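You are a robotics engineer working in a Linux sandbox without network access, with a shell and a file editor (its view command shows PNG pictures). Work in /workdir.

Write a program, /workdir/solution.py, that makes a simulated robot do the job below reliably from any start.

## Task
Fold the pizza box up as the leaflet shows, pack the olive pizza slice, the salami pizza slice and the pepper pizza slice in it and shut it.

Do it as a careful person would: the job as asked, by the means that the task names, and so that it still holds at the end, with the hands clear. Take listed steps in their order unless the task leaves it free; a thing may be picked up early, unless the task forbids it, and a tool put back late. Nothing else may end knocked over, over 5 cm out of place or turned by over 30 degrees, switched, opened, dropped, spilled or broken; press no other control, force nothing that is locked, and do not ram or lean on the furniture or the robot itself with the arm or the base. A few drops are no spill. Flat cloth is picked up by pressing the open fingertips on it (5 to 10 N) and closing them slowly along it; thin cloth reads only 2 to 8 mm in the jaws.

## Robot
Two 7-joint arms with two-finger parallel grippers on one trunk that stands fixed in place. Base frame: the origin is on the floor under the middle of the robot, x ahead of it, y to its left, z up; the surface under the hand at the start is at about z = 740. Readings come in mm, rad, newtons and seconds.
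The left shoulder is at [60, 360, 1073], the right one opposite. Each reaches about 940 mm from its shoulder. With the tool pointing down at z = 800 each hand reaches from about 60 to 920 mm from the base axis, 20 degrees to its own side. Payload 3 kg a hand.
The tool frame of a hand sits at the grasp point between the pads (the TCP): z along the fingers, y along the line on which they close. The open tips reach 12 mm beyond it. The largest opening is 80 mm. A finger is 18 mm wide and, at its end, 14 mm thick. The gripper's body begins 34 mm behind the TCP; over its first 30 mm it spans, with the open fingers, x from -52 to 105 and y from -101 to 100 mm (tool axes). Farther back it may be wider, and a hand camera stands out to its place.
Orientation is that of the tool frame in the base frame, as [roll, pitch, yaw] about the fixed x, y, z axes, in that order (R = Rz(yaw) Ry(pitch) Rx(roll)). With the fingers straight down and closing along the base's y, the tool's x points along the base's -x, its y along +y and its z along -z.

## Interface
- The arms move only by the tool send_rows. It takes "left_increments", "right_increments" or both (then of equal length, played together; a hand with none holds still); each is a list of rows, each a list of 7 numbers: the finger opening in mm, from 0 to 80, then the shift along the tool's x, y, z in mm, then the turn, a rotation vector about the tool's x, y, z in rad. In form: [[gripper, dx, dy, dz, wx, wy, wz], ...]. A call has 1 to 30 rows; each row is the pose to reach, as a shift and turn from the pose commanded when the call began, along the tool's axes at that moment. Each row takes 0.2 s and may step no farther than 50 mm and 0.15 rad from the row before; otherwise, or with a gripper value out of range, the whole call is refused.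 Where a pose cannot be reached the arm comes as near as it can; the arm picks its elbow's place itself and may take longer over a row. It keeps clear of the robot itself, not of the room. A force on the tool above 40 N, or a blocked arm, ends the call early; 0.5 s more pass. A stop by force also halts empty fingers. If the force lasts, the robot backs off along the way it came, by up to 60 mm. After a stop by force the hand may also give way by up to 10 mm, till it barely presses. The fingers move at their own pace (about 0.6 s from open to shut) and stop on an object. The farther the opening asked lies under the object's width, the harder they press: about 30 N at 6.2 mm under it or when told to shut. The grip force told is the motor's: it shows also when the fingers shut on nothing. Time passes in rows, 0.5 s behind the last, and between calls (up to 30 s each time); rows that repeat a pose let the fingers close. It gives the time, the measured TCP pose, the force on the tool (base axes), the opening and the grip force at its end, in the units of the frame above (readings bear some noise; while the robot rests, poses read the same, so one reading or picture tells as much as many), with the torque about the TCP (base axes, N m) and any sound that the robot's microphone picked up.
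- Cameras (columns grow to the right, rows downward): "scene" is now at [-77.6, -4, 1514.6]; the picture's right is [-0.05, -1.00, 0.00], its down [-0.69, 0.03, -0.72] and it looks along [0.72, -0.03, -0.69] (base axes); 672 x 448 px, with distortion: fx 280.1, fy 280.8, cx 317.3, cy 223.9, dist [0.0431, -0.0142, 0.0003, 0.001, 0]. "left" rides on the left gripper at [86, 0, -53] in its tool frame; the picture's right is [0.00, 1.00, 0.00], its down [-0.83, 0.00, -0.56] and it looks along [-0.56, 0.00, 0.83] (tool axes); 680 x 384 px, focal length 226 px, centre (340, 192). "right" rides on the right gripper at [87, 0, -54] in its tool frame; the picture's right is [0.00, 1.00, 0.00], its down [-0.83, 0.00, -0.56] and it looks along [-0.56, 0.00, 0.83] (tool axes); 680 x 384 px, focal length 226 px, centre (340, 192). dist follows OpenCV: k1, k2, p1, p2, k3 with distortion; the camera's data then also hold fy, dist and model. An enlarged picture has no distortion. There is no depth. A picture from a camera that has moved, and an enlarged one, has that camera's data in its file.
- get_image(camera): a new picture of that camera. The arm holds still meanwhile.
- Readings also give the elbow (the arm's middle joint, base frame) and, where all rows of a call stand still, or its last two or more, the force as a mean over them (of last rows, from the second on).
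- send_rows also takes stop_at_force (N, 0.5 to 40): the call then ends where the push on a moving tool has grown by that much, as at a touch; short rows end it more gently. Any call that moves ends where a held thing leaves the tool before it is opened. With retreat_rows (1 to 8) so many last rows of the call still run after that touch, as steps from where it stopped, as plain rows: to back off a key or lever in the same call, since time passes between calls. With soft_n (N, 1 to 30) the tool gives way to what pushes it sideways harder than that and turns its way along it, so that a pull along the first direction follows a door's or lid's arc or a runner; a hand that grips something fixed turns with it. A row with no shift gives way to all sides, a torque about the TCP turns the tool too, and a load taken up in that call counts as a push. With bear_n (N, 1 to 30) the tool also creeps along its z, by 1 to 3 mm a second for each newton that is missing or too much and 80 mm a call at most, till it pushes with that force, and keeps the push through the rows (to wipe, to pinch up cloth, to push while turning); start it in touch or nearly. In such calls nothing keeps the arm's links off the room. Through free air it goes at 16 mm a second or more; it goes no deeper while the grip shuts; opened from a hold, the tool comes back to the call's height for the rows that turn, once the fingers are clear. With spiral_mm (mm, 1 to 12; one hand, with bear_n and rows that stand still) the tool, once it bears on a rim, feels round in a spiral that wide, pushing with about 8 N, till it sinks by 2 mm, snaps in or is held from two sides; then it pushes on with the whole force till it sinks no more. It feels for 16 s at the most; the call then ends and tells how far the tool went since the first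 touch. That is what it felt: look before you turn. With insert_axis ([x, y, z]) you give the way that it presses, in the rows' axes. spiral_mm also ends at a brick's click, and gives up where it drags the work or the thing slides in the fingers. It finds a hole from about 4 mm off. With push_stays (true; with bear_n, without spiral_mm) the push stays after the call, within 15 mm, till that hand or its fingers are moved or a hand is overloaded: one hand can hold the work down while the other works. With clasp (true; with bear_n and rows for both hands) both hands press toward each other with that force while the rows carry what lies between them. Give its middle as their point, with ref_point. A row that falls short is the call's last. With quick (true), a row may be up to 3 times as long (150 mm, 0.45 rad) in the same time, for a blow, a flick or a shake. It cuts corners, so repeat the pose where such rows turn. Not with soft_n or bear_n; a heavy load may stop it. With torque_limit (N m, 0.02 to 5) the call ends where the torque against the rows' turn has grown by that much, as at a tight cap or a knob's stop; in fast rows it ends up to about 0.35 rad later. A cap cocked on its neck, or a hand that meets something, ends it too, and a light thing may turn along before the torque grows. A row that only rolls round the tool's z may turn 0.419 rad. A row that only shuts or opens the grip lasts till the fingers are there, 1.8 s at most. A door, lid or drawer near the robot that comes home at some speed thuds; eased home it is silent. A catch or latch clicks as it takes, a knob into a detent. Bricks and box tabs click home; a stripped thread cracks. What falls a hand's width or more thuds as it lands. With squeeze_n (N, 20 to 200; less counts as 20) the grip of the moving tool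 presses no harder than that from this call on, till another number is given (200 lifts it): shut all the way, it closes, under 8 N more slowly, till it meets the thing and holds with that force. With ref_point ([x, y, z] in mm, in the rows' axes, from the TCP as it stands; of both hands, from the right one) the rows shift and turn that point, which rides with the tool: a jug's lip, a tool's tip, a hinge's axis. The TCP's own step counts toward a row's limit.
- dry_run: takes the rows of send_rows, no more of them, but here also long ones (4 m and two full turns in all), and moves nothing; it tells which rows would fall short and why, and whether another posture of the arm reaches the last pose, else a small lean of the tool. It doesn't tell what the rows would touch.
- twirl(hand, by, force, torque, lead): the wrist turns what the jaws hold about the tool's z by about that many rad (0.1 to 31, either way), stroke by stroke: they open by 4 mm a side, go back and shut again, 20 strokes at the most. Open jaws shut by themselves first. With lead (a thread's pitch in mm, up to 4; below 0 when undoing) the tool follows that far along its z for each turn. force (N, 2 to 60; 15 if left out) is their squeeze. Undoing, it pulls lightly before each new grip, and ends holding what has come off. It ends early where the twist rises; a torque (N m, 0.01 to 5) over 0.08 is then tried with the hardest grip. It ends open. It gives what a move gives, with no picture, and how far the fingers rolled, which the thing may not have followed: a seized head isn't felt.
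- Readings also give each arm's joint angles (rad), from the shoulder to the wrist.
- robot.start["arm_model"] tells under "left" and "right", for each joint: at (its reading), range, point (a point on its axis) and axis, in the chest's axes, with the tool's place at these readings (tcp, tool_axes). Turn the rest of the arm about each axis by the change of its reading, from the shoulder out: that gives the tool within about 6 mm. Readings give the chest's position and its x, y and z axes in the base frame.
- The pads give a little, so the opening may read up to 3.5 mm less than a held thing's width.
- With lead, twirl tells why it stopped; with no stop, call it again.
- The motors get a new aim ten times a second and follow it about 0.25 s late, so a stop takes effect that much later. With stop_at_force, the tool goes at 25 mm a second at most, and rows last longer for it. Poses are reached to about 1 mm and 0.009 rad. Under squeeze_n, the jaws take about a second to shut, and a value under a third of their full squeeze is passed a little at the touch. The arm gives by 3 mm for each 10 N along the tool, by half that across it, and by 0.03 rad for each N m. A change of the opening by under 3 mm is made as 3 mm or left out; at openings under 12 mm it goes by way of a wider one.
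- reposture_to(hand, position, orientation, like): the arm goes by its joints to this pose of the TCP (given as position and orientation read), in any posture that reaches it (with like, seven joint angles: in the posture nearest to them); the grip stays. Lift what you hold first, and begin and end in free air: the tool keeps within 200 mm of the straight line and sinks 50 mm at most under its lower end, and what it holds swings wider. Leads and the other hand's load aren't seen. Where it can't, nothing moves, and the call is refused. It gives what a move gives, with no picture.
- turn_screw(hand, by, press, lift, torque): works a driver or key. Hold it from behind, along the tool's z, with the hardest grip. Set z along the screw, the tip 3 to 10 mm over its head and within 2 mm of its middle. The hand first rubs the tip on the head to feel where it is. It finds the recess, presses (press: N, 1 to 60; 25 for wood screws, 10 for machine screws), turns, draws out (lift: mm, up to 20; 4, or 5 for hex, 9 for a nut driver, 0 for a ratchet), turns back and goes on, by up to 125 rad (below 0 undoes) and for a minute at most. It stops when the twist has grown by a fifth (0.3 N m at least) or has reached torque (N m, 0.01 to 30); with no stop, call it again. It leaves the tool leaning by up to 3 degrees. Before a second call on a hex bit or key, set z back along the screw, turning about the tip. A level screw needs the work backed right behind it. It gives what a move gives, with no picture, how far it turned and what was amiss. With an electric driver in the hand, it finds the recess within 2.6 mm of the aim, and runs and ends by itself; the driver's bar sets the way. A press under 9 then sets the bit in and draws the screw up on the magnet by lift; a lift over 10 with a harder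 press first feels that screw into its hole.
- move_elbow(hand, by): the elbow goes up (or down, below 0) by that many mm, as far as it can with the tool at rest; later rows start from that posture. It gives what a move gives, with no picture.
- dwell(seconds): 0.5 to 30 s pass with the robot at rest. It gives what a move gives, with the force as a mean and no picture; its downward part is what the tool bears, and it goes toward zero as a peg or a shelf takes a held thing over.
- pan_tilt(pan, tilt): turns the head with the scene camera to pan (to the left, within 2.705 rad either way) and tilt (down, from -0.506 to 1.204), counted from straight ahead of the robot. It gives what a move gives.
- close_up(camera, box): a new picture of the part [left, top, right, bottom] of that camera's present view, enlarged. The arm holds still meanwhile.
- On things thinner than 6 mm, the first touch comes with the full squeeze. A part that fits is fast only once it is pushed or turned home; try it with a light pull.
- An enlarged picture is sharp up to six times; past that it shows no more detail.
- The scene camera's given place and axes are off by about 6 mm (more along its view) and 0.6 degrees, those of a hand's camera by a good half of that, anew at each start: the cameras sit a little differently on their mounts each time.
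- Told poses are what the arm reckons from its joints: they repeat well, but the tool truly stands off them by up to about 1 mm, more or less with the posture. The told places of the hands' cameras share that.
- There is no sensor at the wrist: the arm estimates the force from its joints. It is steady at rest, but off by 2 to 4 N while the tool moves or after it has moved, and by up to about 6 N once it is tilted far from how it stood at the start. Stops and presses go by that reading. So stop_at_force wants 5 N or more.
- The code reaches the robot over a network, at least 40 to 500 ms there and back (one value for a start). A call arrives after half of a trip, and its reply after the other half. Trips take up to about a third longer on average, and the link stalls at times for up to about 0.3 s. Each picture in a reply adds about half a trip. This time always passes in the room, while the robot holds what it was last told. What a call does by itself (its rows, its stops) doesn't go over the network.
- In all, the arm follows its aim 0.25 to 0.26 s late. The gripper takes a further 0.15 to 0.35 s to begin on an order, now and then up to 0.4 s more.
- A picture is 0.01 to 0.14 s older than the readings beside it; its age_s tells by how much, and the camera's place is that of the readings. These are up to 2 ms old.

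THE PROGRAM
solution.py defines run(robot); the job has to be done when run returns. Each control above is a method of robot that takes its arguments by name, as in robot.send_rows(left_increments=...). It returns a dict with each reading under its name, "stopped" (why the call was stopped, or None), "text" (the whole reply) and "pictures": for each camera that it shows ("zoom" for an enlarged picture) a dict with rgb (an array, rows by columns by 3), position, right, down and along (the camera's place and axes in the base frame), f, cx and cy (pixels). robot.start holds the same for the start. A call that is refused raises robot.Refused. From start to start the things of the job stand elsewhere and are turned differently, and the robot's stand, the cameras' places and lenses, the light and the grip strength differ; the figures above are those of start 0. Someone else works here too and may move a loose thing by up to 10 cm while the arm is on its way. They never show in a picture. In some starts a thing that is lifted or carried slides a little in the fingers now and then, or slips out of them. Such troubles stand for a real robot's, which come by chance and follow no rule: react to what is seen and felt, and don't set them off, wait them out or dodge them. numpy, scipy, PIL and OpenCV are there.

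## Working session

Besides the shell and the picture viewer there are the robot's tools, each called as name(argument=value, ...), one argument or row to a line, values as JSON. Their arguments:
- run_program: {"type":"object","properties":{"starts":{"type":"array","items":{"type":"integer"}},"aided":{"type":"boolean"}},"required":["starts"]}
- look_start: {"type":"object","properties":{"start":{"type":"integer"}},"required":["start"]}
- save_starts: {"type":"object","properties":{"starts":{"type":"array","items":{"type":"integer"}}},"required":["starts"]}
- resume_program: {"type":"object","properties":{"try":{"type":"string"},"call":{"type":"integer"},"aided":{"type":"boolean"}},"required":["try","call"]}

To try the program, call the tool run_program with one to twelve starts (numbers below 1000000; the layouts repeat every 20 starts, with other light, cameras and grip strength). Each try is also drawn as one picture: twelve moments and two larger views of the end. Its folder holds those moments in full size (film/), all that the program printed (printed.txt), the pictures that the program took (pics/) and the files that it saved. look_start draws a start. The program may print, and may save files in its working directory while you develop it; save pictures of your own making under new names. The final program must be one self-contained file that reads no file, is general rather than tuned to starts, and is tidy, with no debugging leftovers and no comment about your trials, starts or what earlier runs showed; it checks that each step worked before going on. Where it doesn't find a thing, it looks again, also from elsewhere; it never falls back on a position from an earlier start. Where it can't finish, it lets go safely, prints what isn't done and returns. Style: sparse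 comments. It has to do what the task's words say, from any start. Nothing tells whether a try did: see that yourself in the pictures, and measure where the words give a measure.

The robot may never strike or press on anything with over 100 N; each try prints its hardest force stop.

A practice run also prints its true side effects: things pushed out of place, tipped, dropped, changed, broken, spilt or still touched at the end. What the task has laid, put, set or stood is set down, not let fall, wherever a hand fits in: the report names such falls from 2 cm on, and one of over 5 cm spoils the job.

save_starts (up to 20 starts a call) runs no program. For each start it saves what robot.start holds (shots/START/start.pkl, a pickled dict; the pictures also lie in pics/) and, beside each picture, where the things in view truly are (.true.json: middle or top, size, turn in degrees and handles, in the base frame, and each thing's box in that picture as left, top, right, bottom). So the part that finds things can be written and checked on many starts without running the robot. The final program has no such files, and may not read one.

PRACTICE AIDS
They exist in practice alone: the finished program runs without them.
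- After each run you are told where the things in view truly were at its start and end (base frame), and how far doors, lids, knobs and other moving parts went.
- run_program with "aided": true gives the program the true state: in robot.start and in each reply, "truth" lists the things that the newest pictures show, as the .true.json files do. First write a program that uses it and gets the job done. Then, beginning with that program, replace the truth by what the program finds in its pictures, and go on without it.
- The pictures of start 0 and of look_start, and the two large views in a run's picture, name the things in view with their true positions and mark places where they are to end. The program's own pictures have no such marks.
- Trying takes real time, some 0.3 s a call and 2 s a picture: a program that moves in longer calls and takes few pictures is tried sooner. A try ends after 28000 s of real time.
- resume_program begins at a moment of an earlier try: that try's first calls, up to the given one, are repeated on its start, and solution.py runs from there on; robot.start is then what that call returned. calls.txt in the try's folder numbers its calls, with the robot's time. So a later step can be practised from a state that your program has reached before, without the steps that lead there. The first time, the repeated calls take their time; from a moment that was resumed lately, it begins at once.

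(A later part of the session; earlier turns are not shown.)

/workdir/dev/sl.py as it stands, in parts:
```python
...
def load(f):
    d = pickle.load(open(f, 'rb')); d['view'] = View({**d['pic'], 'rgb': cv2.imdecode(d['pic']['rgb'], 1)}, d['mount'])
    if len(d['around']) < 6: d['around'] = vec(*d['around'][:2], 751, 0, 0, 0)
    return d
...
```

```bash
cd /workdir && cat src/c_arms.py && ls runs/089_start30707/film runs/089_start30707/pics | tail -70 && tail -62 runs/089_start30707/calls.txt | cut -c1-200
```

```text
# ---------------------------------------------------------------- moving

class Arms:
    """Plays paths of waypoints (position, axes, opening); None keeps that part as it is."""

    PARK = {'left': (480, 330, 1060), 'right': (480, -420, 1060)}

    def __init__(self, robot):
        self.robot, self.reading, self.clicks = robot, robot.start, 0
        self.aim = {hand: (*self.pose(hand), min(self.gap(hand), 80)) for hand in HANDS}

    def pose(self, hand):
        return (vec(*self.reading[hand + '_position']),
                Rotation.from_euler('xyz', self.reading[hand + '_orientation']).as_matrix())

    def gap(self, hand):
        return max(self.reading[hand + '_finger_gap'], 0)

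    def capsules(self, camera):
        """The arms as (end, end, radius), less what is behind that camera."""
        out = []
        for hand in HANDS:
            (p, R), gap = self.pose(hand), self.gap(hand) / 2
            parts = [((0, k * (gap + 7), 4), (0, k * (gap + 13), -34), 16) for k in (-1, 1)]
            if hand != camera:
                parts += [((0, -75, -65), (0, 75, -65), 38), ((-30, 0, -65), (95, 0, -62), 26),
                          ((0, 0, -110), (0, 0, -260), 62)]
                model, joints = self.robot.start['arm_model'][hand], []
                Q, t = np.eye(3), vec(*self.reading['chest position'])
                for point, axis, a, b in zip(*map(model.get, ('point', 'axis', 'at')), self.reading[hand + '_joint angles']):
                    joints.append(Q @ point + t)
                    Q = Q @ rot(axis, np.degrees(b - a))
                    t = joints[-1] - Q @ point
                out += [(joints[3], joints[5], 105), (joints[5], joints[6], 70)]
            out += [(p + R @ a, p + R @ b, radius) for a, b, radius in parts]
        return out

    def lifted(self, hand, by, gap=None):
        return self.aim[hand][0] + by * EZ, None, gap

    def drawn_back(self, hand, by, gap=None):
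        p, R, _ = self.aim[hand]
        return p - by * R[:, 2], None, gap

    def fill(self, paths, step, turn):
        """Waypoints in small steps, the hands keeping pace with each other."""
        now = {hand: self.aim[hand] for hand in paths}
        poses = []
        for i in range(max(map(len, paths.values()))):
            goal = {h: [a if b is None else b for a, b in zip(now[h], path[min(i, len(path) - 1)])]
                    for h, path in paths.items()}
            shift = {h: goal[h][0] - now[h][0] for h in paths}
            swing = {h: Rotation.from_matrix(now[h][1].T @ goal[h][1]).as_rotvec() for h in paths}
            n = int(np.ceil(max(1, *[max(np.linalg.norm(shift[h]) / step, np.degrees(np.linalg.norm(swing[h])) / turn)
                                     for h in paths]) - 1e-4))
            poses += [{h: (now[h][0] + k * shift[h], now[h][1] @ cv2.Rodrigues(k * swing[h])[0], goal[h][2])
                       for h in paths} for k in np.arange(1, n + 1) / n]
            now = poses[-1]
        return poses

    def rows(self, poses):
        return {hand + '_increments': [
            [float(gap), *((p - self.aim[hand][0]) @ self.aim[hand][1]).tolist(),
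             *Rotation.from_matrix(self.aim[hand][1].T @ R).as_rotvec().tolist()]
            for p, R, gap in (pose[hand] for pose in poses)] for hand in poses[0]}

    def go(self, left=None, right=None, step=40, turn=8, may_stop=False, **options):
        """Returns True when the path was played to its end; a stop is a failure unless may_stop."""
        paths = {hand: path for hand, path in zip(HANDS, (left, right)) if path}
        poses = self.fill(paths, step, turn)
        while poses:
            part, poses = poses[:30], poses[30:]
            self.reading = self.robot.send_rows(**self.rows(part), **options)
            self.clicks += str(self.reading.get('heard')).count('click')
            stop = self.reading['stopped']
            row = int(re.search(r'row (\d+)|$', stop).group(1) or 1) if stop else len(part)
            self.aim.update(part[min(row, len(part)) - 1])
            short = [h for h in paths if h + ' hand out of reach' in self.reading['text']]
            miss = max([np.linalg.norm(self.pose(h)[0] - self.aim[h][0]) for h in short], default=0)
            for hand in paths if stop else short if miss > 1.5 else ():
                self.aim[hand] = (*self.pose(hand), self.aim[hand][2])
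            if stop and 'left the tool' in stop:
                rest = part[row:] + poses or part[-1:]
                poses = self.fill({h: [pose[h] for pose in rest] for h in paths}, step, turn)
            elif stop or miss > 5:
                if may_stop:
                    return False
                raise Failed(stop or 'a pose is out of reach')
        return True

    def move(self, hand, path, **options):
        return self.go(**{hand: path}, **options)

    def park(self, *hands):
        for hand in hands:
            p = vec(*self.PARK[hand])
            self.reading = self.robot.reposture_to(hand=hand, position=p.tolist(), orientation=[np.pi, 0, np.pi],
                                                   like=[0, 0, 0, 2.2, 0, 1.0, 0])
            self.aim[hand] = p, DOWN, self.aim[hand][2]
227_zoom.json
227_zoom.png
228_left.json
228_left.png
229_zoom.json
229_zoom.png
230_left.json
230_left.png
231_right.json
231_right.png
240_zoom.json
240_zoom.png
241_left.json
241_left.png
242_right.json
242_right.png
243_zoom.json
243_zoom.png
244_left.json
244_left.png
245_right.json
245_right.png
246_zoom.json
246_zoom.png
247_left.json
247_left.png
248_right.json
248_right.png
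249_zoom.json
249_zoom.png
250_left.json
250_left.png
251_right.json
251_right.png
252_zoom.json
252_zoom.png
254_left.json
254_left.png
255_right.json
255_right.png
256_zoom.json
256_zoom.png
257_left.json
257_left.png
258_right.json
258_right.png
259_zoom.json
259_zoom.png
260_left.json
260_left.png
261_right.json
261_right.png
262_zoom.json
262_zoom.png
263_left.json
263_left.png
264_right.json
264_right.png
265_zoom.json
265_zoom.png
266_left.json
266_left.png
267_right.json
267_right.png
268_zoom.json
268_zoom.png
269_left.json
269_left.png
270_right.json
270_right.png
170 413.0 s send_rows
171 413.9 s send_rows
172 414.7 s send_rows
173 416.0 s send_rows
174 417.2 s send_rows
175 418.1 s send_rows
176 418.9 s send_rows
177 420.6 s send_rows
178 423.1 s send_rows
179 424.9 s send_rows
180 425.1 s get_image
181 426.4 s send_rows
182 426.6 s close_up
183 426.8 s get_image
184 430.7 s get_image
185 432.0 s send_rows
186 433.6 s send_rows
187 435.5 s send_rows
188 435.6 s get_image
189 437.1 s send_rows
190 437.3 s close_up
191 437.5 s get_image
192 441.6 s close_up
193 441.8 s get_image
194 442.1 s get_image
195 447.9 s send_rows
196 453.1 s send_rows
197 458.4 s send_rows
198 460.8 s send_rows
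199 463.7 s send_rows
200 464.9 s send_rows
201 468.1 s reposture_to
202 468.2 s close_up
203 468.5 s get_image
204 468.7 s get_image
205 472.9 s close_up
206 473.2 s get_image
207 473.4 s get_image
208 477.8 s close_up
209 478.0 s get_image
210 478.3 s get_image
211 482.4 s close_up
212 482.6 s get_image
213 482.9 s get_image
214 486.9 s close_up
215 487.2 s get_image
216 487.4 s get_image
217 491.8 s close_up
218 492.0 s get_image
219 492.2 s get_image
220 496.4 s close_up
221 496.6 s get_image
222 496.8 s get_image
223 500.5 s close_up
224 500.8 s get_image
225 501.0 s get_image
226 504.9 s close_up
227 505.1 s get_image
228 505.3 s get_image
229 509.1 s close_up
230 509.4 s get_image
231 509.6 s get_image
```

```bash
cd /workdir && cat dev/mont.py && ls runs/089_start30707/pics | grep png | tr '\n' ' ' | cut -c1-2000; echo; ls runs/089_start30707/film; sed -n 150,170p runs/089_start30707/calls.txt
```

```text
import sys, glob
from PIL import Image
run = sorted(glob.glob('/workdir/runs/*'))[-1] if sys.argv[1] == '-' else glob.glob('/workdir/runs/' + sys.argv[1] + '*')[0]
ims = [Image.open(f'{run}/{n}.png').convert('RGB') for n in sys.argv[2:]]
c = 1 if len(ims) == 1 else 2 if len(ims) <= 4 else 3
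w = {1: 900, 2: 600, 3: 448}[c]; h = w * 2 // 3
m = Image.new('RGB', (c * w, -(-len(ims) // c) * h))
for i, im in enumerate(ims):
    k = min(w / im.width, h / im.height); m.paste(im.resize((int(im.width * k), int(im.height * k)), Image.LANCZOS), (i % c * w, i // c * h))
m.save('/workdir/m.png')
000_left.png 000_right.png 000_scene.png 004_scene.png 005_zoom.png 008_left.png 009_right.png 011_left.png 012_right.png 016_zoom.png 017_zoom.png 018_zoom.png 022_zoom.png 028_zoom.png 032_zoom.png 038_zoom.png 043_zoom.png 051_zoom.png 059_zoom.png 068_zoom.png 069_right.png 073_zoom.png 078_zoom.png 090_zoom.png 091_left.png 101_zoom.png 102_left.png 115_zoom.png 116_left.png 125_zoom.png 129_zoom.png 138_zoom.png 139_right.png 146_zoom.png 147_right.png 152_zoom.png 164_zoom.png 165_right.png 170_zoom.png 171_right.png 175_zoom.png 179_zoom.png 187_zoom.png 190_zoom.png 191_zoom.png 192_zoom.png 194_left.png 196_left.png 216_left.png 218_zoom.png 219_left.png 220_left.png 224_left.png 227_zoom.png 228_left.png 229_zoom.png 230_left.png 231_right.png 240_zoom.png 241_left.png 242_right.png 243_zoom.png 244_left.png 245_right.png 246_zoom.png 247_left.png 248_right.png 249_zoom.png 250_left.png 251_right.png 252_zoom.png 254_left.png 255_right.png 256_zoom.png 257_left.png 258_right.png 259_zoom.png 260_left.png 261_right.png 262_zoom.png 263_left.png 264_right.png 265_zoom.png 266_left.png 267_right.png 268_zoom.png 269_left.png 270_right.png 

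00_0s.png
01_24s.png
02_44s.png
03_75s.png
04_106s.png
05_138s.png
06_165s.png
07_215s.png
08_275s.png
09_347s.png
10_415s.png
11_510s.png
150 385.4 s send_rows
151 387.3 s reposture_to
152 389.2 s reposture_to
153 389.4 s close_up
154 394.0 s reposture_to
155 394.1 s close_up
156 397.8 s close_up
157 398.1 s close_up
158 401.7 s send_rows
159 401.9 s get_image
160 403.1 s send_rows
161 403.3 s get_image
162 405.2 s send_rows
163 406.4 s send_rows
164 407.5 s send_rows
165 408.2 s send_rows
166 409.0 s send_rows
167 409.9 s send_rows
168 411.1 s send_rows
169 412.4 s send_rows
170 413.0 s send_rows
```

```bash
cd /workdir && python3 dev/mont.py 089_start30707 pics/216_left pics/218_zoom pics/219_left pics/220_left pics/224_left pics/227_zoom pics/228_left pics/229_zoom pics/230_left
```

```text
(no output)
```

View /workdir/m.png

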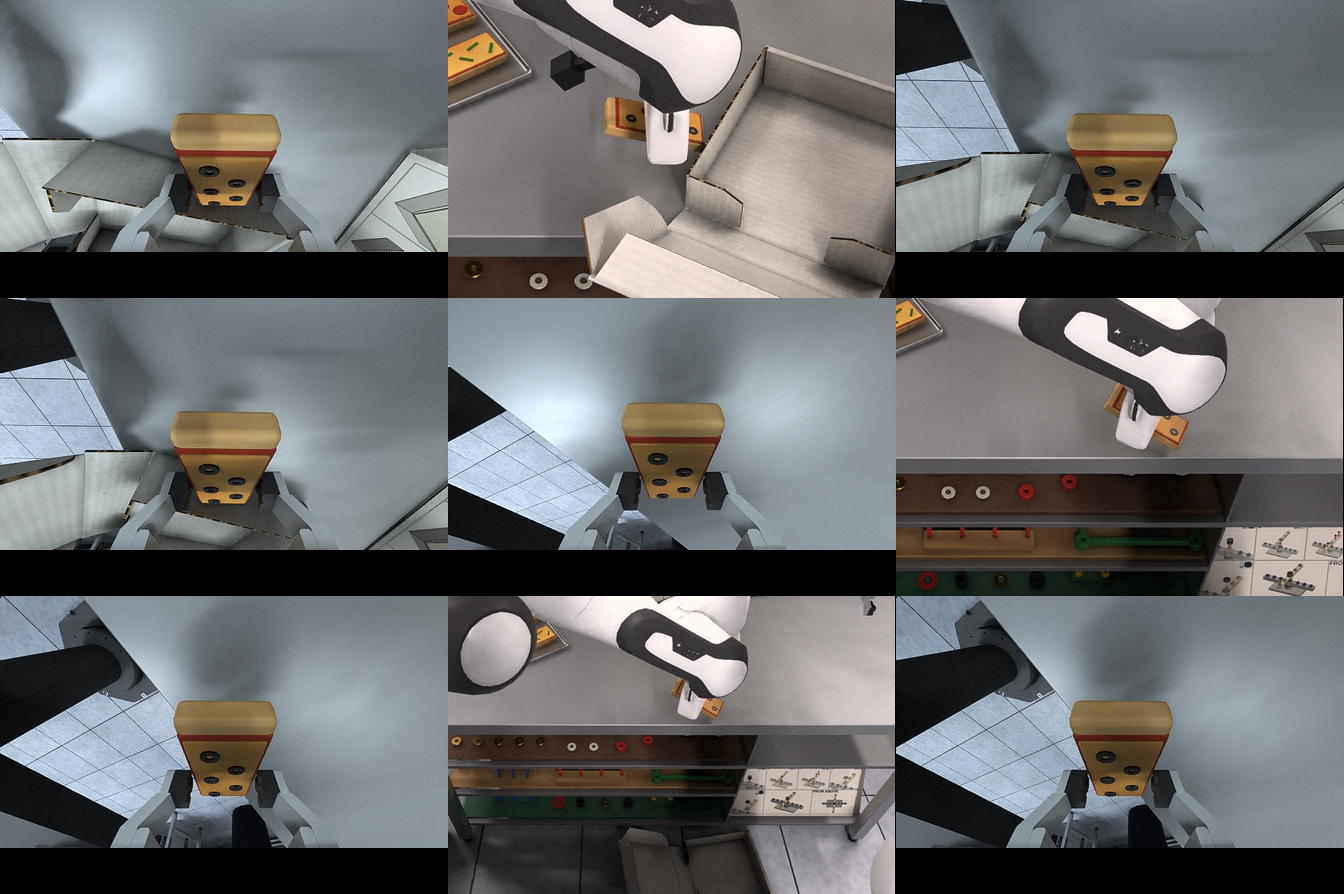

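```bash
cd /workdir && ls runs/089_start31808/pics | grep png | tr '\n' ' ' | cut -c700-2000; python3 - <<'E'
import json,glob
for n in ('194_left','196_left','216_left','219_left','220_left','224_left','228_left'):
    d=json.load(open(f'/workdir/runs/089_start30707/pics/{n}.json')); print(n,d)
E
python3 dev/mont.py 089_start30707 pics/194_left pics/196_left pics/216_left film/10_415s
```

```text
212_left.png 221_left.png 223_zoom.png 224_left.png 225_left.png 231_zoom.png 232_zoom.png 233_zoom.png 235_left.png 237_left.png 247_left.png 249_zoom.png 250_left.png 251_left.png 257_zoom.png 258_zoom.png 259_zoom.png 261_zoom.png 272_zoom.png 274_zoom.png 275_right.png 282_zoom.png 
194_left {'position': [833.9, 352.8, 891.6], 'right': [0.8772, 0.4802, 0.0013], 'down': [0.279, -0.5119, 0.8124], 'along': [0.3908, -0.7123, -0.583], 'f': 226.3, 'cx': 340.0, 'cy': 192.0, 'age_s': 0.026}
196_left {'position': [833.5, 349.4, 833.3], 'right': [0.8687, 0.4937, 0.041], 'down': [0.2778, -0.554, 0.7847], 'along': [0.4101, -0.6703, -0.6185], 'f': 226.3, 'cx': 340.0, 'cy': 192.0, 'age_s': 0.027}
216_left {'position': [688.7, 64.0, 854.7], 'right': [1.0, 0.009, -0.0021], 'down': [0.0086, -0.8273, 0.5617], 'along': [0.0034, -0.5617, -0.8273], 'f': 226.3, 'cx': 340.0, 'cy': 192.0, 'age_s': 0.03}
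219_left {'position': [603.9, 39.8, 855.2], 'right': [0.9999, 0.0101, 0.0017], 'down': [0.0073, -0.8261, 0.5635], 'along': [0.0071, -0.5635, -0.8261], 'f': 226.3, 'cx': 340.0, 'cy': 192.0, 'age_s': 0.022}
220_left {'position': [604.1, 39.9, 855.1], 'right': [1.0, 0.01, 0.0014], 'down': [0.0075, -0.8261, 0.5634], 'along': [0.0068, -0.5634, -0.8262], 'f': 226.3, 'cx': 340.0, 'cy': 192.0, 'age_s': 0.034}
224_left {'position': [654.9, -124.9, 854.6], 'right': [0.8845, -0.4667, 0.0026], 'down': [-0.3879, -0.7321, 0.5601], 'along': [-0.2595, -0.4963, -0.8285], 'f': 226.3, 'cx': 340.0, 'cy': 192.0, 'age_s': 0.023}
228_left {'position': [569.3, -106.4, 855.3], 'right': [0.8839, -0.4677, 0.002], 'down': [-0.3875, -0.73, 0.5631], 'along': [-0.2619, -0.4985, -0.8264], 'f': 226.3, 'cx': 340.0, 'cy': 192.0, 'age_s': 0.032}
```

View /workdir/m.png

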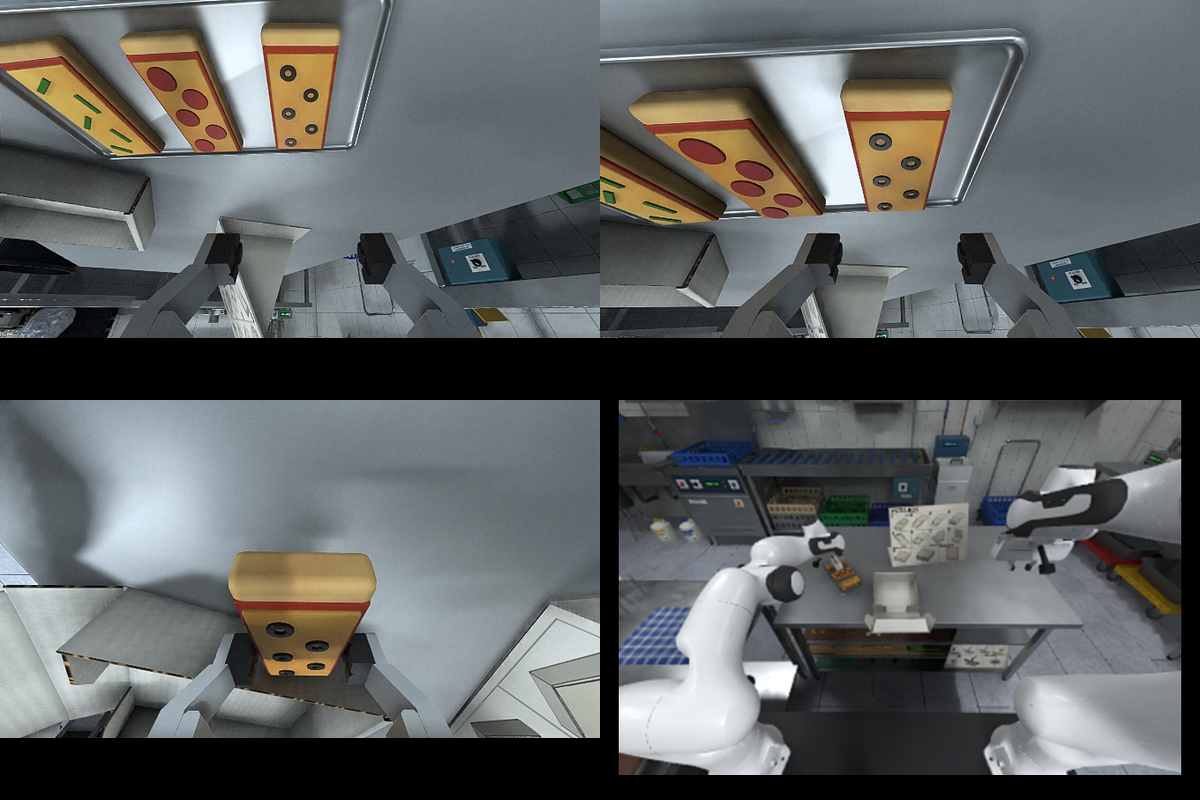

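```bash
cd /workdir && cat src/b_slices.py && cat src/a_geom.py
```

```text
# A slice's pose is its middle and the three angles of food_frame.
KINDS = ('olive', 'salami', 'pepper')
SLICE = vec(50.5, 22.7, 6.1)  # half the length, width and height of its outline
OPENING = 60
FINGER = (0, 12), (7, 12), (14, 12), (14, 0), (20, -15), (26, -30)
HAND = vec(*[(x, k * (OPENING / 2 + y), z) for x in (-9, 9) for k in (-1, 1) for y, z in FINGER],
           *product((-30, 30), range(-100, 101, 10), (-34,)), *product(range(-52, 106, 12), (-20, 20), (-34,)))


def disc(size):
    return cv2.getStructuringElement(cv2.MORPH_ELLIPSE, (size, size))


def food_frame(camera, pitch=0, roll=0):
    """Fingers down and the camera towards that heading, then leant."""
    return rot(EZ, camera) * (1, -1, -1) @ rot(EY, pitch) @ rot(EX, roll)


def slice_corners(pose):
    return (2 * np.indices((2, 2, 2)).reshape(3, -1).T - 1) * SLICE @ food_frame(*pose[3:]).T + pose[:3]


def overlap(a, b, margin):
    a, b = ((tuple(pose[:2]), tuple(2 * SLICE[:2] + margin), pose[3]) for pose in (a, b))
    return cv2.rotatedRectangleIntersection(a, b)[0] != cv2.INTERSECT_NONE


def food_colours(view, points, ratio):
    """Red and green at a grid of points, against the picture's grey, and where the colour is that of pizza."""
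    grey = np.median(view.rgb[::4, ::4], (0, 1))
    r, g, b = np.moveaxis((view.sample(view.rgb, view.project(points)) + 12.) / (grey + 12), -1, 0).astype(np.float32)
    return r, g, np.maximum(r, g) > ratio * b


def fit_slice(view, plane, rim, topping):
    """The pose whose outline in that plane runs along the rim and round the topping, or None. It is flat if that fits."""
    def pose(v):
        x, y, heading, pitch, roll, lift = *v, *[0] * (6 - len(v))
        return vec(x, y, TABLE + 4.5 + lift + abs(food_frame(heading, pitch, roll)[2]) @ SLICE, heading, pitch, roll)

    def outline(v):
        rays = (slice_corners(pose(v)) - view.eye) @ axes
        corners = (eye - rays * eye[2] / rays[:, 2:])[:, :2]
        corners = corners[cv2.convexHull(np.float32(corners), returnPoints=False)[:, 0]]
        return corners, np.roll(corners, -1, 0) - corners

    def gaps(v):
        corners, sides = outline(v)
        normals = unit(sides)[:, ::-1] * (1, -1)
        out = (np.vstack([rim, topping]) @ normals.T - (corners * normals).sum(1)).max(1)
        return np.r_[out[:len(rim)], np.maximum(out[len(rim):], 0), v[3:] / vec(5, 2, 1.5)[:len(v) - 3]]

    def solve(*v):
        bounds = vec((-np.inf, -np.inf, -np.inf, -70, -30, -3), (np.inf, np.inf, np.inf, 70, 30, 20))[:, :len(v)]
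        for scale in (8, 2):
            fit = least_squares(gaps, v, bounds=bounds, loss='cauchy', f_scale=scale, max_nfev=20)
            v = fit.x
        return fit

    def traced(fit):
        met = rim[abs(fit.fun[:len(rim)]) < 3]
        length = np.minimum(np.linalg.norm(np.diff(met, axis=0), axis=1), 5).sum()
        return min(length / np.linalg.norm(outline(fit.x)[1], axis=1).sum(), len(met) / len(rim))

    axes = food_frame(*plane[3:])
    eye = (view.eye - plane[:3]) @ axes
    middle, (length, width), heading = cv2.minAreaRect(np.float32(rim))
    start = *plane[:2] + axes[:2, :2] @ middle, plane[3] - heading - 90 * (width > length)
    fit = solve(*start)
    if traced(fit) < .85:
        leant = min((solve(*v, pitch, 0, 0) for v in (start, fit.x) for pitch in (-45, -15, 15, 45)), key=lambda f: f.cost)
        fit = leant if traced(leant) > traced(fit) + .12 else fit
    return pose(fit.x) if traced(fit) > .55 else None


def find_slices(view, plane, reach):
    """kind -> pose of the slices that the view shows whole, near to a pose and roughly in its plane."""
    points = grid(range(-reach, reach), range(-reach, reach), 0) @ food_frame(*plane[3:]).T + plane[:3]
    r, g, food = food_colours(view, points, 1.45)
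    shown = np.uint8(view.inside(view.project(points), 1))
    food = shown & food
    shown = cv2.erode(shown, disc(5), borderValue=0)
    cv2.drawContours(food, cv2.findContours(food, cv2.RETR_EXTERNAL, cv2.CHAIN_APPROX_SIMPLE)[0], -1, 1, -1)
    food = cv2.morphologyEx(food, cv2.MORPH_OPEN, disc(9))
    toppings = np.zeros((3, *food.shape), np.uint8)
    toppings[1] = cv2.morphologyEx(np.uint8(g < .55 * r) & food, cv2.MORPH_OPEN, disc(11))
    dark = np.uint8(r < .72 * cv2.morphologyEx(r, cv2.MORPH_CLOSE, disc(15))) & cv2.erode(food, disc(5))
    count, marks, stats, _ = cv2.connectedComponentsWithStats(dark)
    for i in range(1, count):
        mark = marks == i
        green = g[mark].sum() / r[mark].sum()
        if stats[i, 4] > 25 and stats[i, 2:4].max() < 28 and green > .6:
            toppings[2 if green > .92 else 0, mark] = 1
    found = {}
    for contour in cv2.findContours(food, cv2.RETR_EXTERNAL, cv2.CHAIN_APPROX_NONE)[0]:
        here = toppings & cv2.drawContours(0 * food, [contour], 0, 1, -1)
        shares = here.sum((1, 2)) / (400, 1100, 350)
        rim = contour[::3, 0, ::-1]
        kinds = np.flatnonzero((shares > max(.45 * shares.max(), .2)) & shown[tuple(rim.T)].all())
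        gaps = [cv2.distanceTransform(1 - here[k], cv2.DIST_L2, 3)[tuple(rim.T)] for k in kinds]
        for k, gap in zip(kinds, gaps):
            own = rim[gap <= np.min(gaps, 0)]
            pose = fit_slice(view, plane, own - reach, np.argwhere(here[k])[::25] - reach) if 45 < len(own) < 220 else None
            if pose is not None:
                found[KINDS[k]] = pose
    return found


def grasp_plan(pose, ground, offsets=(0, 10)):
    """The TCP and angles of the plainest left-hand grasp that is within reach and clear of the `ground`, or None."""
    shoulder = vec(*SHOULDER['left'])
    outward = np.degrees(np.arctan2(*(pose[:3] - shoulder)[1::-1]))
    plans = []
    for flip, tilt, roll, offset in product((1, -1), np.arange(-20, 26, 2.5), (0, -2.5, 2.5, -5, 5),
                                            np.outer(offsets, (1, -1)).flat):
        turn = (pose[3] + 90 - 90 * flip - outward + 20) % 360 - 20
        lean = vec(outward + turn, *flip * pose[4:] + (tilt, roll))
        cost = abs(lean - (135, 0, 0)) @ (.04, .6, 1) + .4 * abs(tilt) + 2 * abs(roll) + 1.5 * abs(offset)
        plans += [(cost, lean, offset)] * int(turn < 288)
    for _, lean, offset in sorted(plans, key=lambda plan: plan[0]):
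        R = food_frame(*lean)
        p = pose[:3] + food_frame(*pose[3:]) @ (offset, 0, -9.4)
        lift = max((ground(HAND @ R.T + p) - HAND @ R[2]).max() - p[2], 0)
        wrist = p + lift * EZ - 207 * R[:, 2] - shoulder
        if lift < 4 and np.hypot(wrist @ R[:, 2], np.linalg.norm(np.cross(wrist, R[:, 2])) - 88) < 714:
            return p + lift * EZ, lean
    return None
"""Folds the pizza box, packs the three slices and shuts it.

Box frame: origin on the table under the middle of the base, Y to the front wall, z up.
s = -1 or 1 names a side by the sign of its X, e = 1 the front end and e = -1 the back.
Lengths are in mm, angles in degrees.
"""
import re
from contextlib import suppress
from functools import partial
from itertools import product

import cv2
import numpy as np
from scipy.optimize import least_squares
from scipy.spatial.transform import Rotation

TABLE = 740.0
HALF = 1.5  # half the card's thickness
HANDS = ('left', 'right')
SHOULDER = {'left': (60, 360, 1073), 'right': (60, -360, 1073)}
EX, EY, EZ = np.eye(3)


class Failed(Exception):
    pass


def vec(*v):
    return np.array(v, float)


def unit(v):
    v = np.asarray(v, float)
    return v / np.maximum(np.linalg.norm(v, axis=-1, keepdims=True), 1e-9)


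def sin(a):
    return np.sin(np.radians(a))


def cos(a):
    return np.cos(np.radians(a))


def rot(axis, angle):
    return cv2.Rodrigues(unit(axis) * np.radians(angle))[0]


def frame(z, x):
    """Tool axes with the fingers along z and the camera towards x."""
    z = unit(z)
    x = unit(x - z * np.dot(x, z))
    return np.column_stack([x, np.cross(z, x), z])


def arc(a, b, step=8):
    return list(np.linspace(a, b, max(int(np.ceil(abs(b - a) / step)), 1) + 1)[1:])


def grid(xs, ys, z):
    return np.stack(np.broadcast_arrays(vec(*xs)[:, None], vec(*ys), z), -1)


def ramp(x, a, b):
    return float(np.clip((x - a) / (b - a), 0, 1))


DOWN = frame(-EZ, -EX)


# ---------------------------------------------------------------- the card

def blank():
    """Panels of the flat blank: name -> (parent, outline), its last and first corner on the crease."""
    def wide(*half):
        return [*half, *[(-x, y) for x, y in half[::-1]]]

    panels = {
        'base': (None, wide((101.5, -106.5), (101.5, 106.5))),
        'front': ('base', wide((101.5, 106.5), (101.5, 157.5))),
        'top': ('front', wide((98.5, 157.5), (98.5, 164.5))),
        'inner': ('top', wide((98.5, 164.5), (96, 214))),
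        'back': ('base', wide((101, -106.5), (101, -157.5))),
        'lid': ('back', wide((96.7, -157.5), (96.7, -360))),
        'flap': ('lid', wide((91, -360), (79.5, -400))),
    }
    for s in (-1, 1):
        def sided(*points):
            return [(s * x, y) for x, y in points]

        panels['side', s] = 'base', sided((101.5, -103.5), (151.5, -103.5), (151.5, 103.5), (101.5, 103.5))
        panels['wing', s] = 'lid', sided((96.7, -162.5), (107, -165.5), (118.3, -175), (129.4, -190.7), (138.9, -211),
                                         (138.9, -335.5), (96.7, -351.5))
        for e, end in ((1, 163.5), (-1, 160.3)):
            panels['ear', s, e] = ('side', s), sided((104, e * 103.5), (104, e * end), (139, e * end),
                                                     (149.5, e * (end - 20)), (149.5, e * 103.5))
    return {k: (parent, np.array([(x, y, HALF) for x, y in line])) for k, (parent, line) in panels.items()}


PANELS = blank()
NAMES = list(PANELS)
TRAY = [name for name in NAMES if name not in ('back', 'lid', 'flap', ('wing', -1), ('wing', 1))]
POSE = ('x', 'y', 'yaw')


def crease(name):
    """A point on a panel's crease, and the flat direction in which the panel leaves it."""
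    line = PANELS[name][1]
    d = np.cross(unit(line[-1] - line[0]), EZ)
    return (line[0] + line[-1]) / 2, d * np.sign(d @ (line.mean(0) - line[0]))


def border(name):
    """A panel as half-planes: inward normals and their least values."""
    line = PANELS[name][1]
    inward = np.cross(unit(np.roll(line, -1, 0) - line), EZ)
    inward *= np.sign(((line.mean(0) - line) * inward).sum(1))[:, None]
    return inward, (line * inward).sum(1)


CREASES = {name: crease(name) for name in NAMES[1:]}
BORDERS = {name: border(name) for name in NAMES}


def stand(state):
    """Turn and shift of every panel, from the flat blank to the base frame."""
    out = {'base': (rot(EZ, state['yaw']), vec(state['x'], state['y'], TABLE))}
    for name, (p, d) in CREASES.items():
        R, t = out[PANELS[name][0]]
        Q = rot((d[1], -d[0], 0), state[name])
        out[name] = R @ Q, t + R @ (p - Q @ p)
    return out


def outline_samples(spacing=7):
    """Points along the edges: place, tangent, outward direction, panel, face (0 on a crease), parent (-1 on a cut)."""
    rows = []

    def add(name, a, b, out, parent=-1):
        n = max(int(np.linalg.norm(b - a) / spacing), 1)
        rows.extend((a + (b - a) * (i + .5) / n, unit(b - a), out, NAMES.index(name), face, parent)
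                    for face in ((-1, 1) if parent < 0 else (0,)) for i in range(n))

    for name in NAMES[1:]:
        parent, line = PANELS[name]
        add(name, line[-1], line[0], -CREASES[name][1], NAMES.index(parent))
        hinged = [CREASES[k][0] for k in NAMES[1:] if PANELS[k][0] == name]
        for a, b in zip(line, line[1:]):
            out = np.cross(unit(b - a), EZ)
            out *= np.sign(out @ (a - line.mean(0)))
            if name == 'inner' and out[1] > .9:
                for x0, x1, dy in ((-94, -77, 0), (-69, -43, 3), (-35, 35, 0), (43, 69, 3), (77, 94, 0)):
                    add(name, vec(x0, a[1] + dy, HALF), vec(x1, a[1] + dy, HALF), out)
            elif all(abs(out @ (p - a)) > .5 for p in hinged):
                add(name, a, b, out)
    for s in (-1, 1):
        for y, out in ((98, EY), (102.5, -EY)):
            add('base', vec(s * 39, y, HALF), vec(s * 72, y, HALF), out)
    return [np.array(column) for column in zip(*rows)]


POINT, TANGENT, OUTWARD, OWNER, FACE, PARENT = outline_samples()
```

```bash
cd /workdir; cat dev/build.py; ls dev
```

```text
# usage: build.py "stage stage" [loud] [run stage]   |   build.py final
import os, sys, glob, py_compile
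core = ''.join(open(f).read() for f in sorted(glob.glob('/workdir/src/*.py')))
open('/workdir/dev/core.py', 'w').write(''.join(l for l in core.splitlines(True) if 'self.probe(' not in l))
if sys.argv[1] != 'final':
    a = sys.argv[1:]; res = None
    ALL = 'survey fold_near_side fold_far_side fold_front_ears raise_front roll_front fold_back_ears raise_lid fold_flap fold_wings pack lower_lid shut'.split()
    st = a[0].rstrip('+').split()
    direct = not a[0].endswith('+'); a[0] = a[0].rstrip('+')
    if ':' in a[0]: i, j = a[0].split(':'); st = ALL[ALL.index(i) if i else 0:ALL.index(j) + 1 if j else None]
    if len(a) > 2:
        run = sorted(glob.glob(f'/workdir/runs/{a[2]}*'))[0]; res = f'{run}/ck_{a[3]}.pkl'
        calls = [l.split() for l in open(run + '/calls.txt') if 'dwell' in l]
        print(run, {l.split()[2]: min(calls, key=lambda c: abs(float(c[1]) - float(l.split()[3][2:])))[0] for l in open(run + '/log.txt') if '] ==' in l})
    core += open('/workdir/dev/hooks.py').read() + f'STAGES = {st}\nLOUD = {a[1] if len(a) > 1 else 2}\nRESUME = {res!r}\nDIRECT = {direct}\nPROBE = {os.environ.get("PROBE", "").split()}\nFAKE = {os.environ.get("FAKE", 0)}\nDROPS += [{os.environ.get("DROPS", "")}]\n'
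    core = core.replace('for again in range(6):', 'for again in range(%s):' % os.environ.get('TRIES', 6))
else:
    core = ''.join(l for l in core.splitlines(True) if 'self.probe(' not in l).replace('self.share', 'share')
open('/workdir/solution.py', 'w').write(core); py_compile.compile('/workdir/solution.py', doraise=True)
build.py
cal0.py
cfg.py
core.py
e1.py
e2.py
e3.py
e4.py
e5.py
e6.py
e7.py
ev.py
go.sh
grip.py
held.py
hooks.py
kin.py
lib.py
main.py
marks.py
mk.sh
mont.py
off.py
probe_touch.py
rl.py
shape.py
sl.py
slv.py
st.py
st_explore.py
t1.py
t2.py
t3.py
t4.py
t5.py
t6.py
t7.py
t8.py
util.py
```

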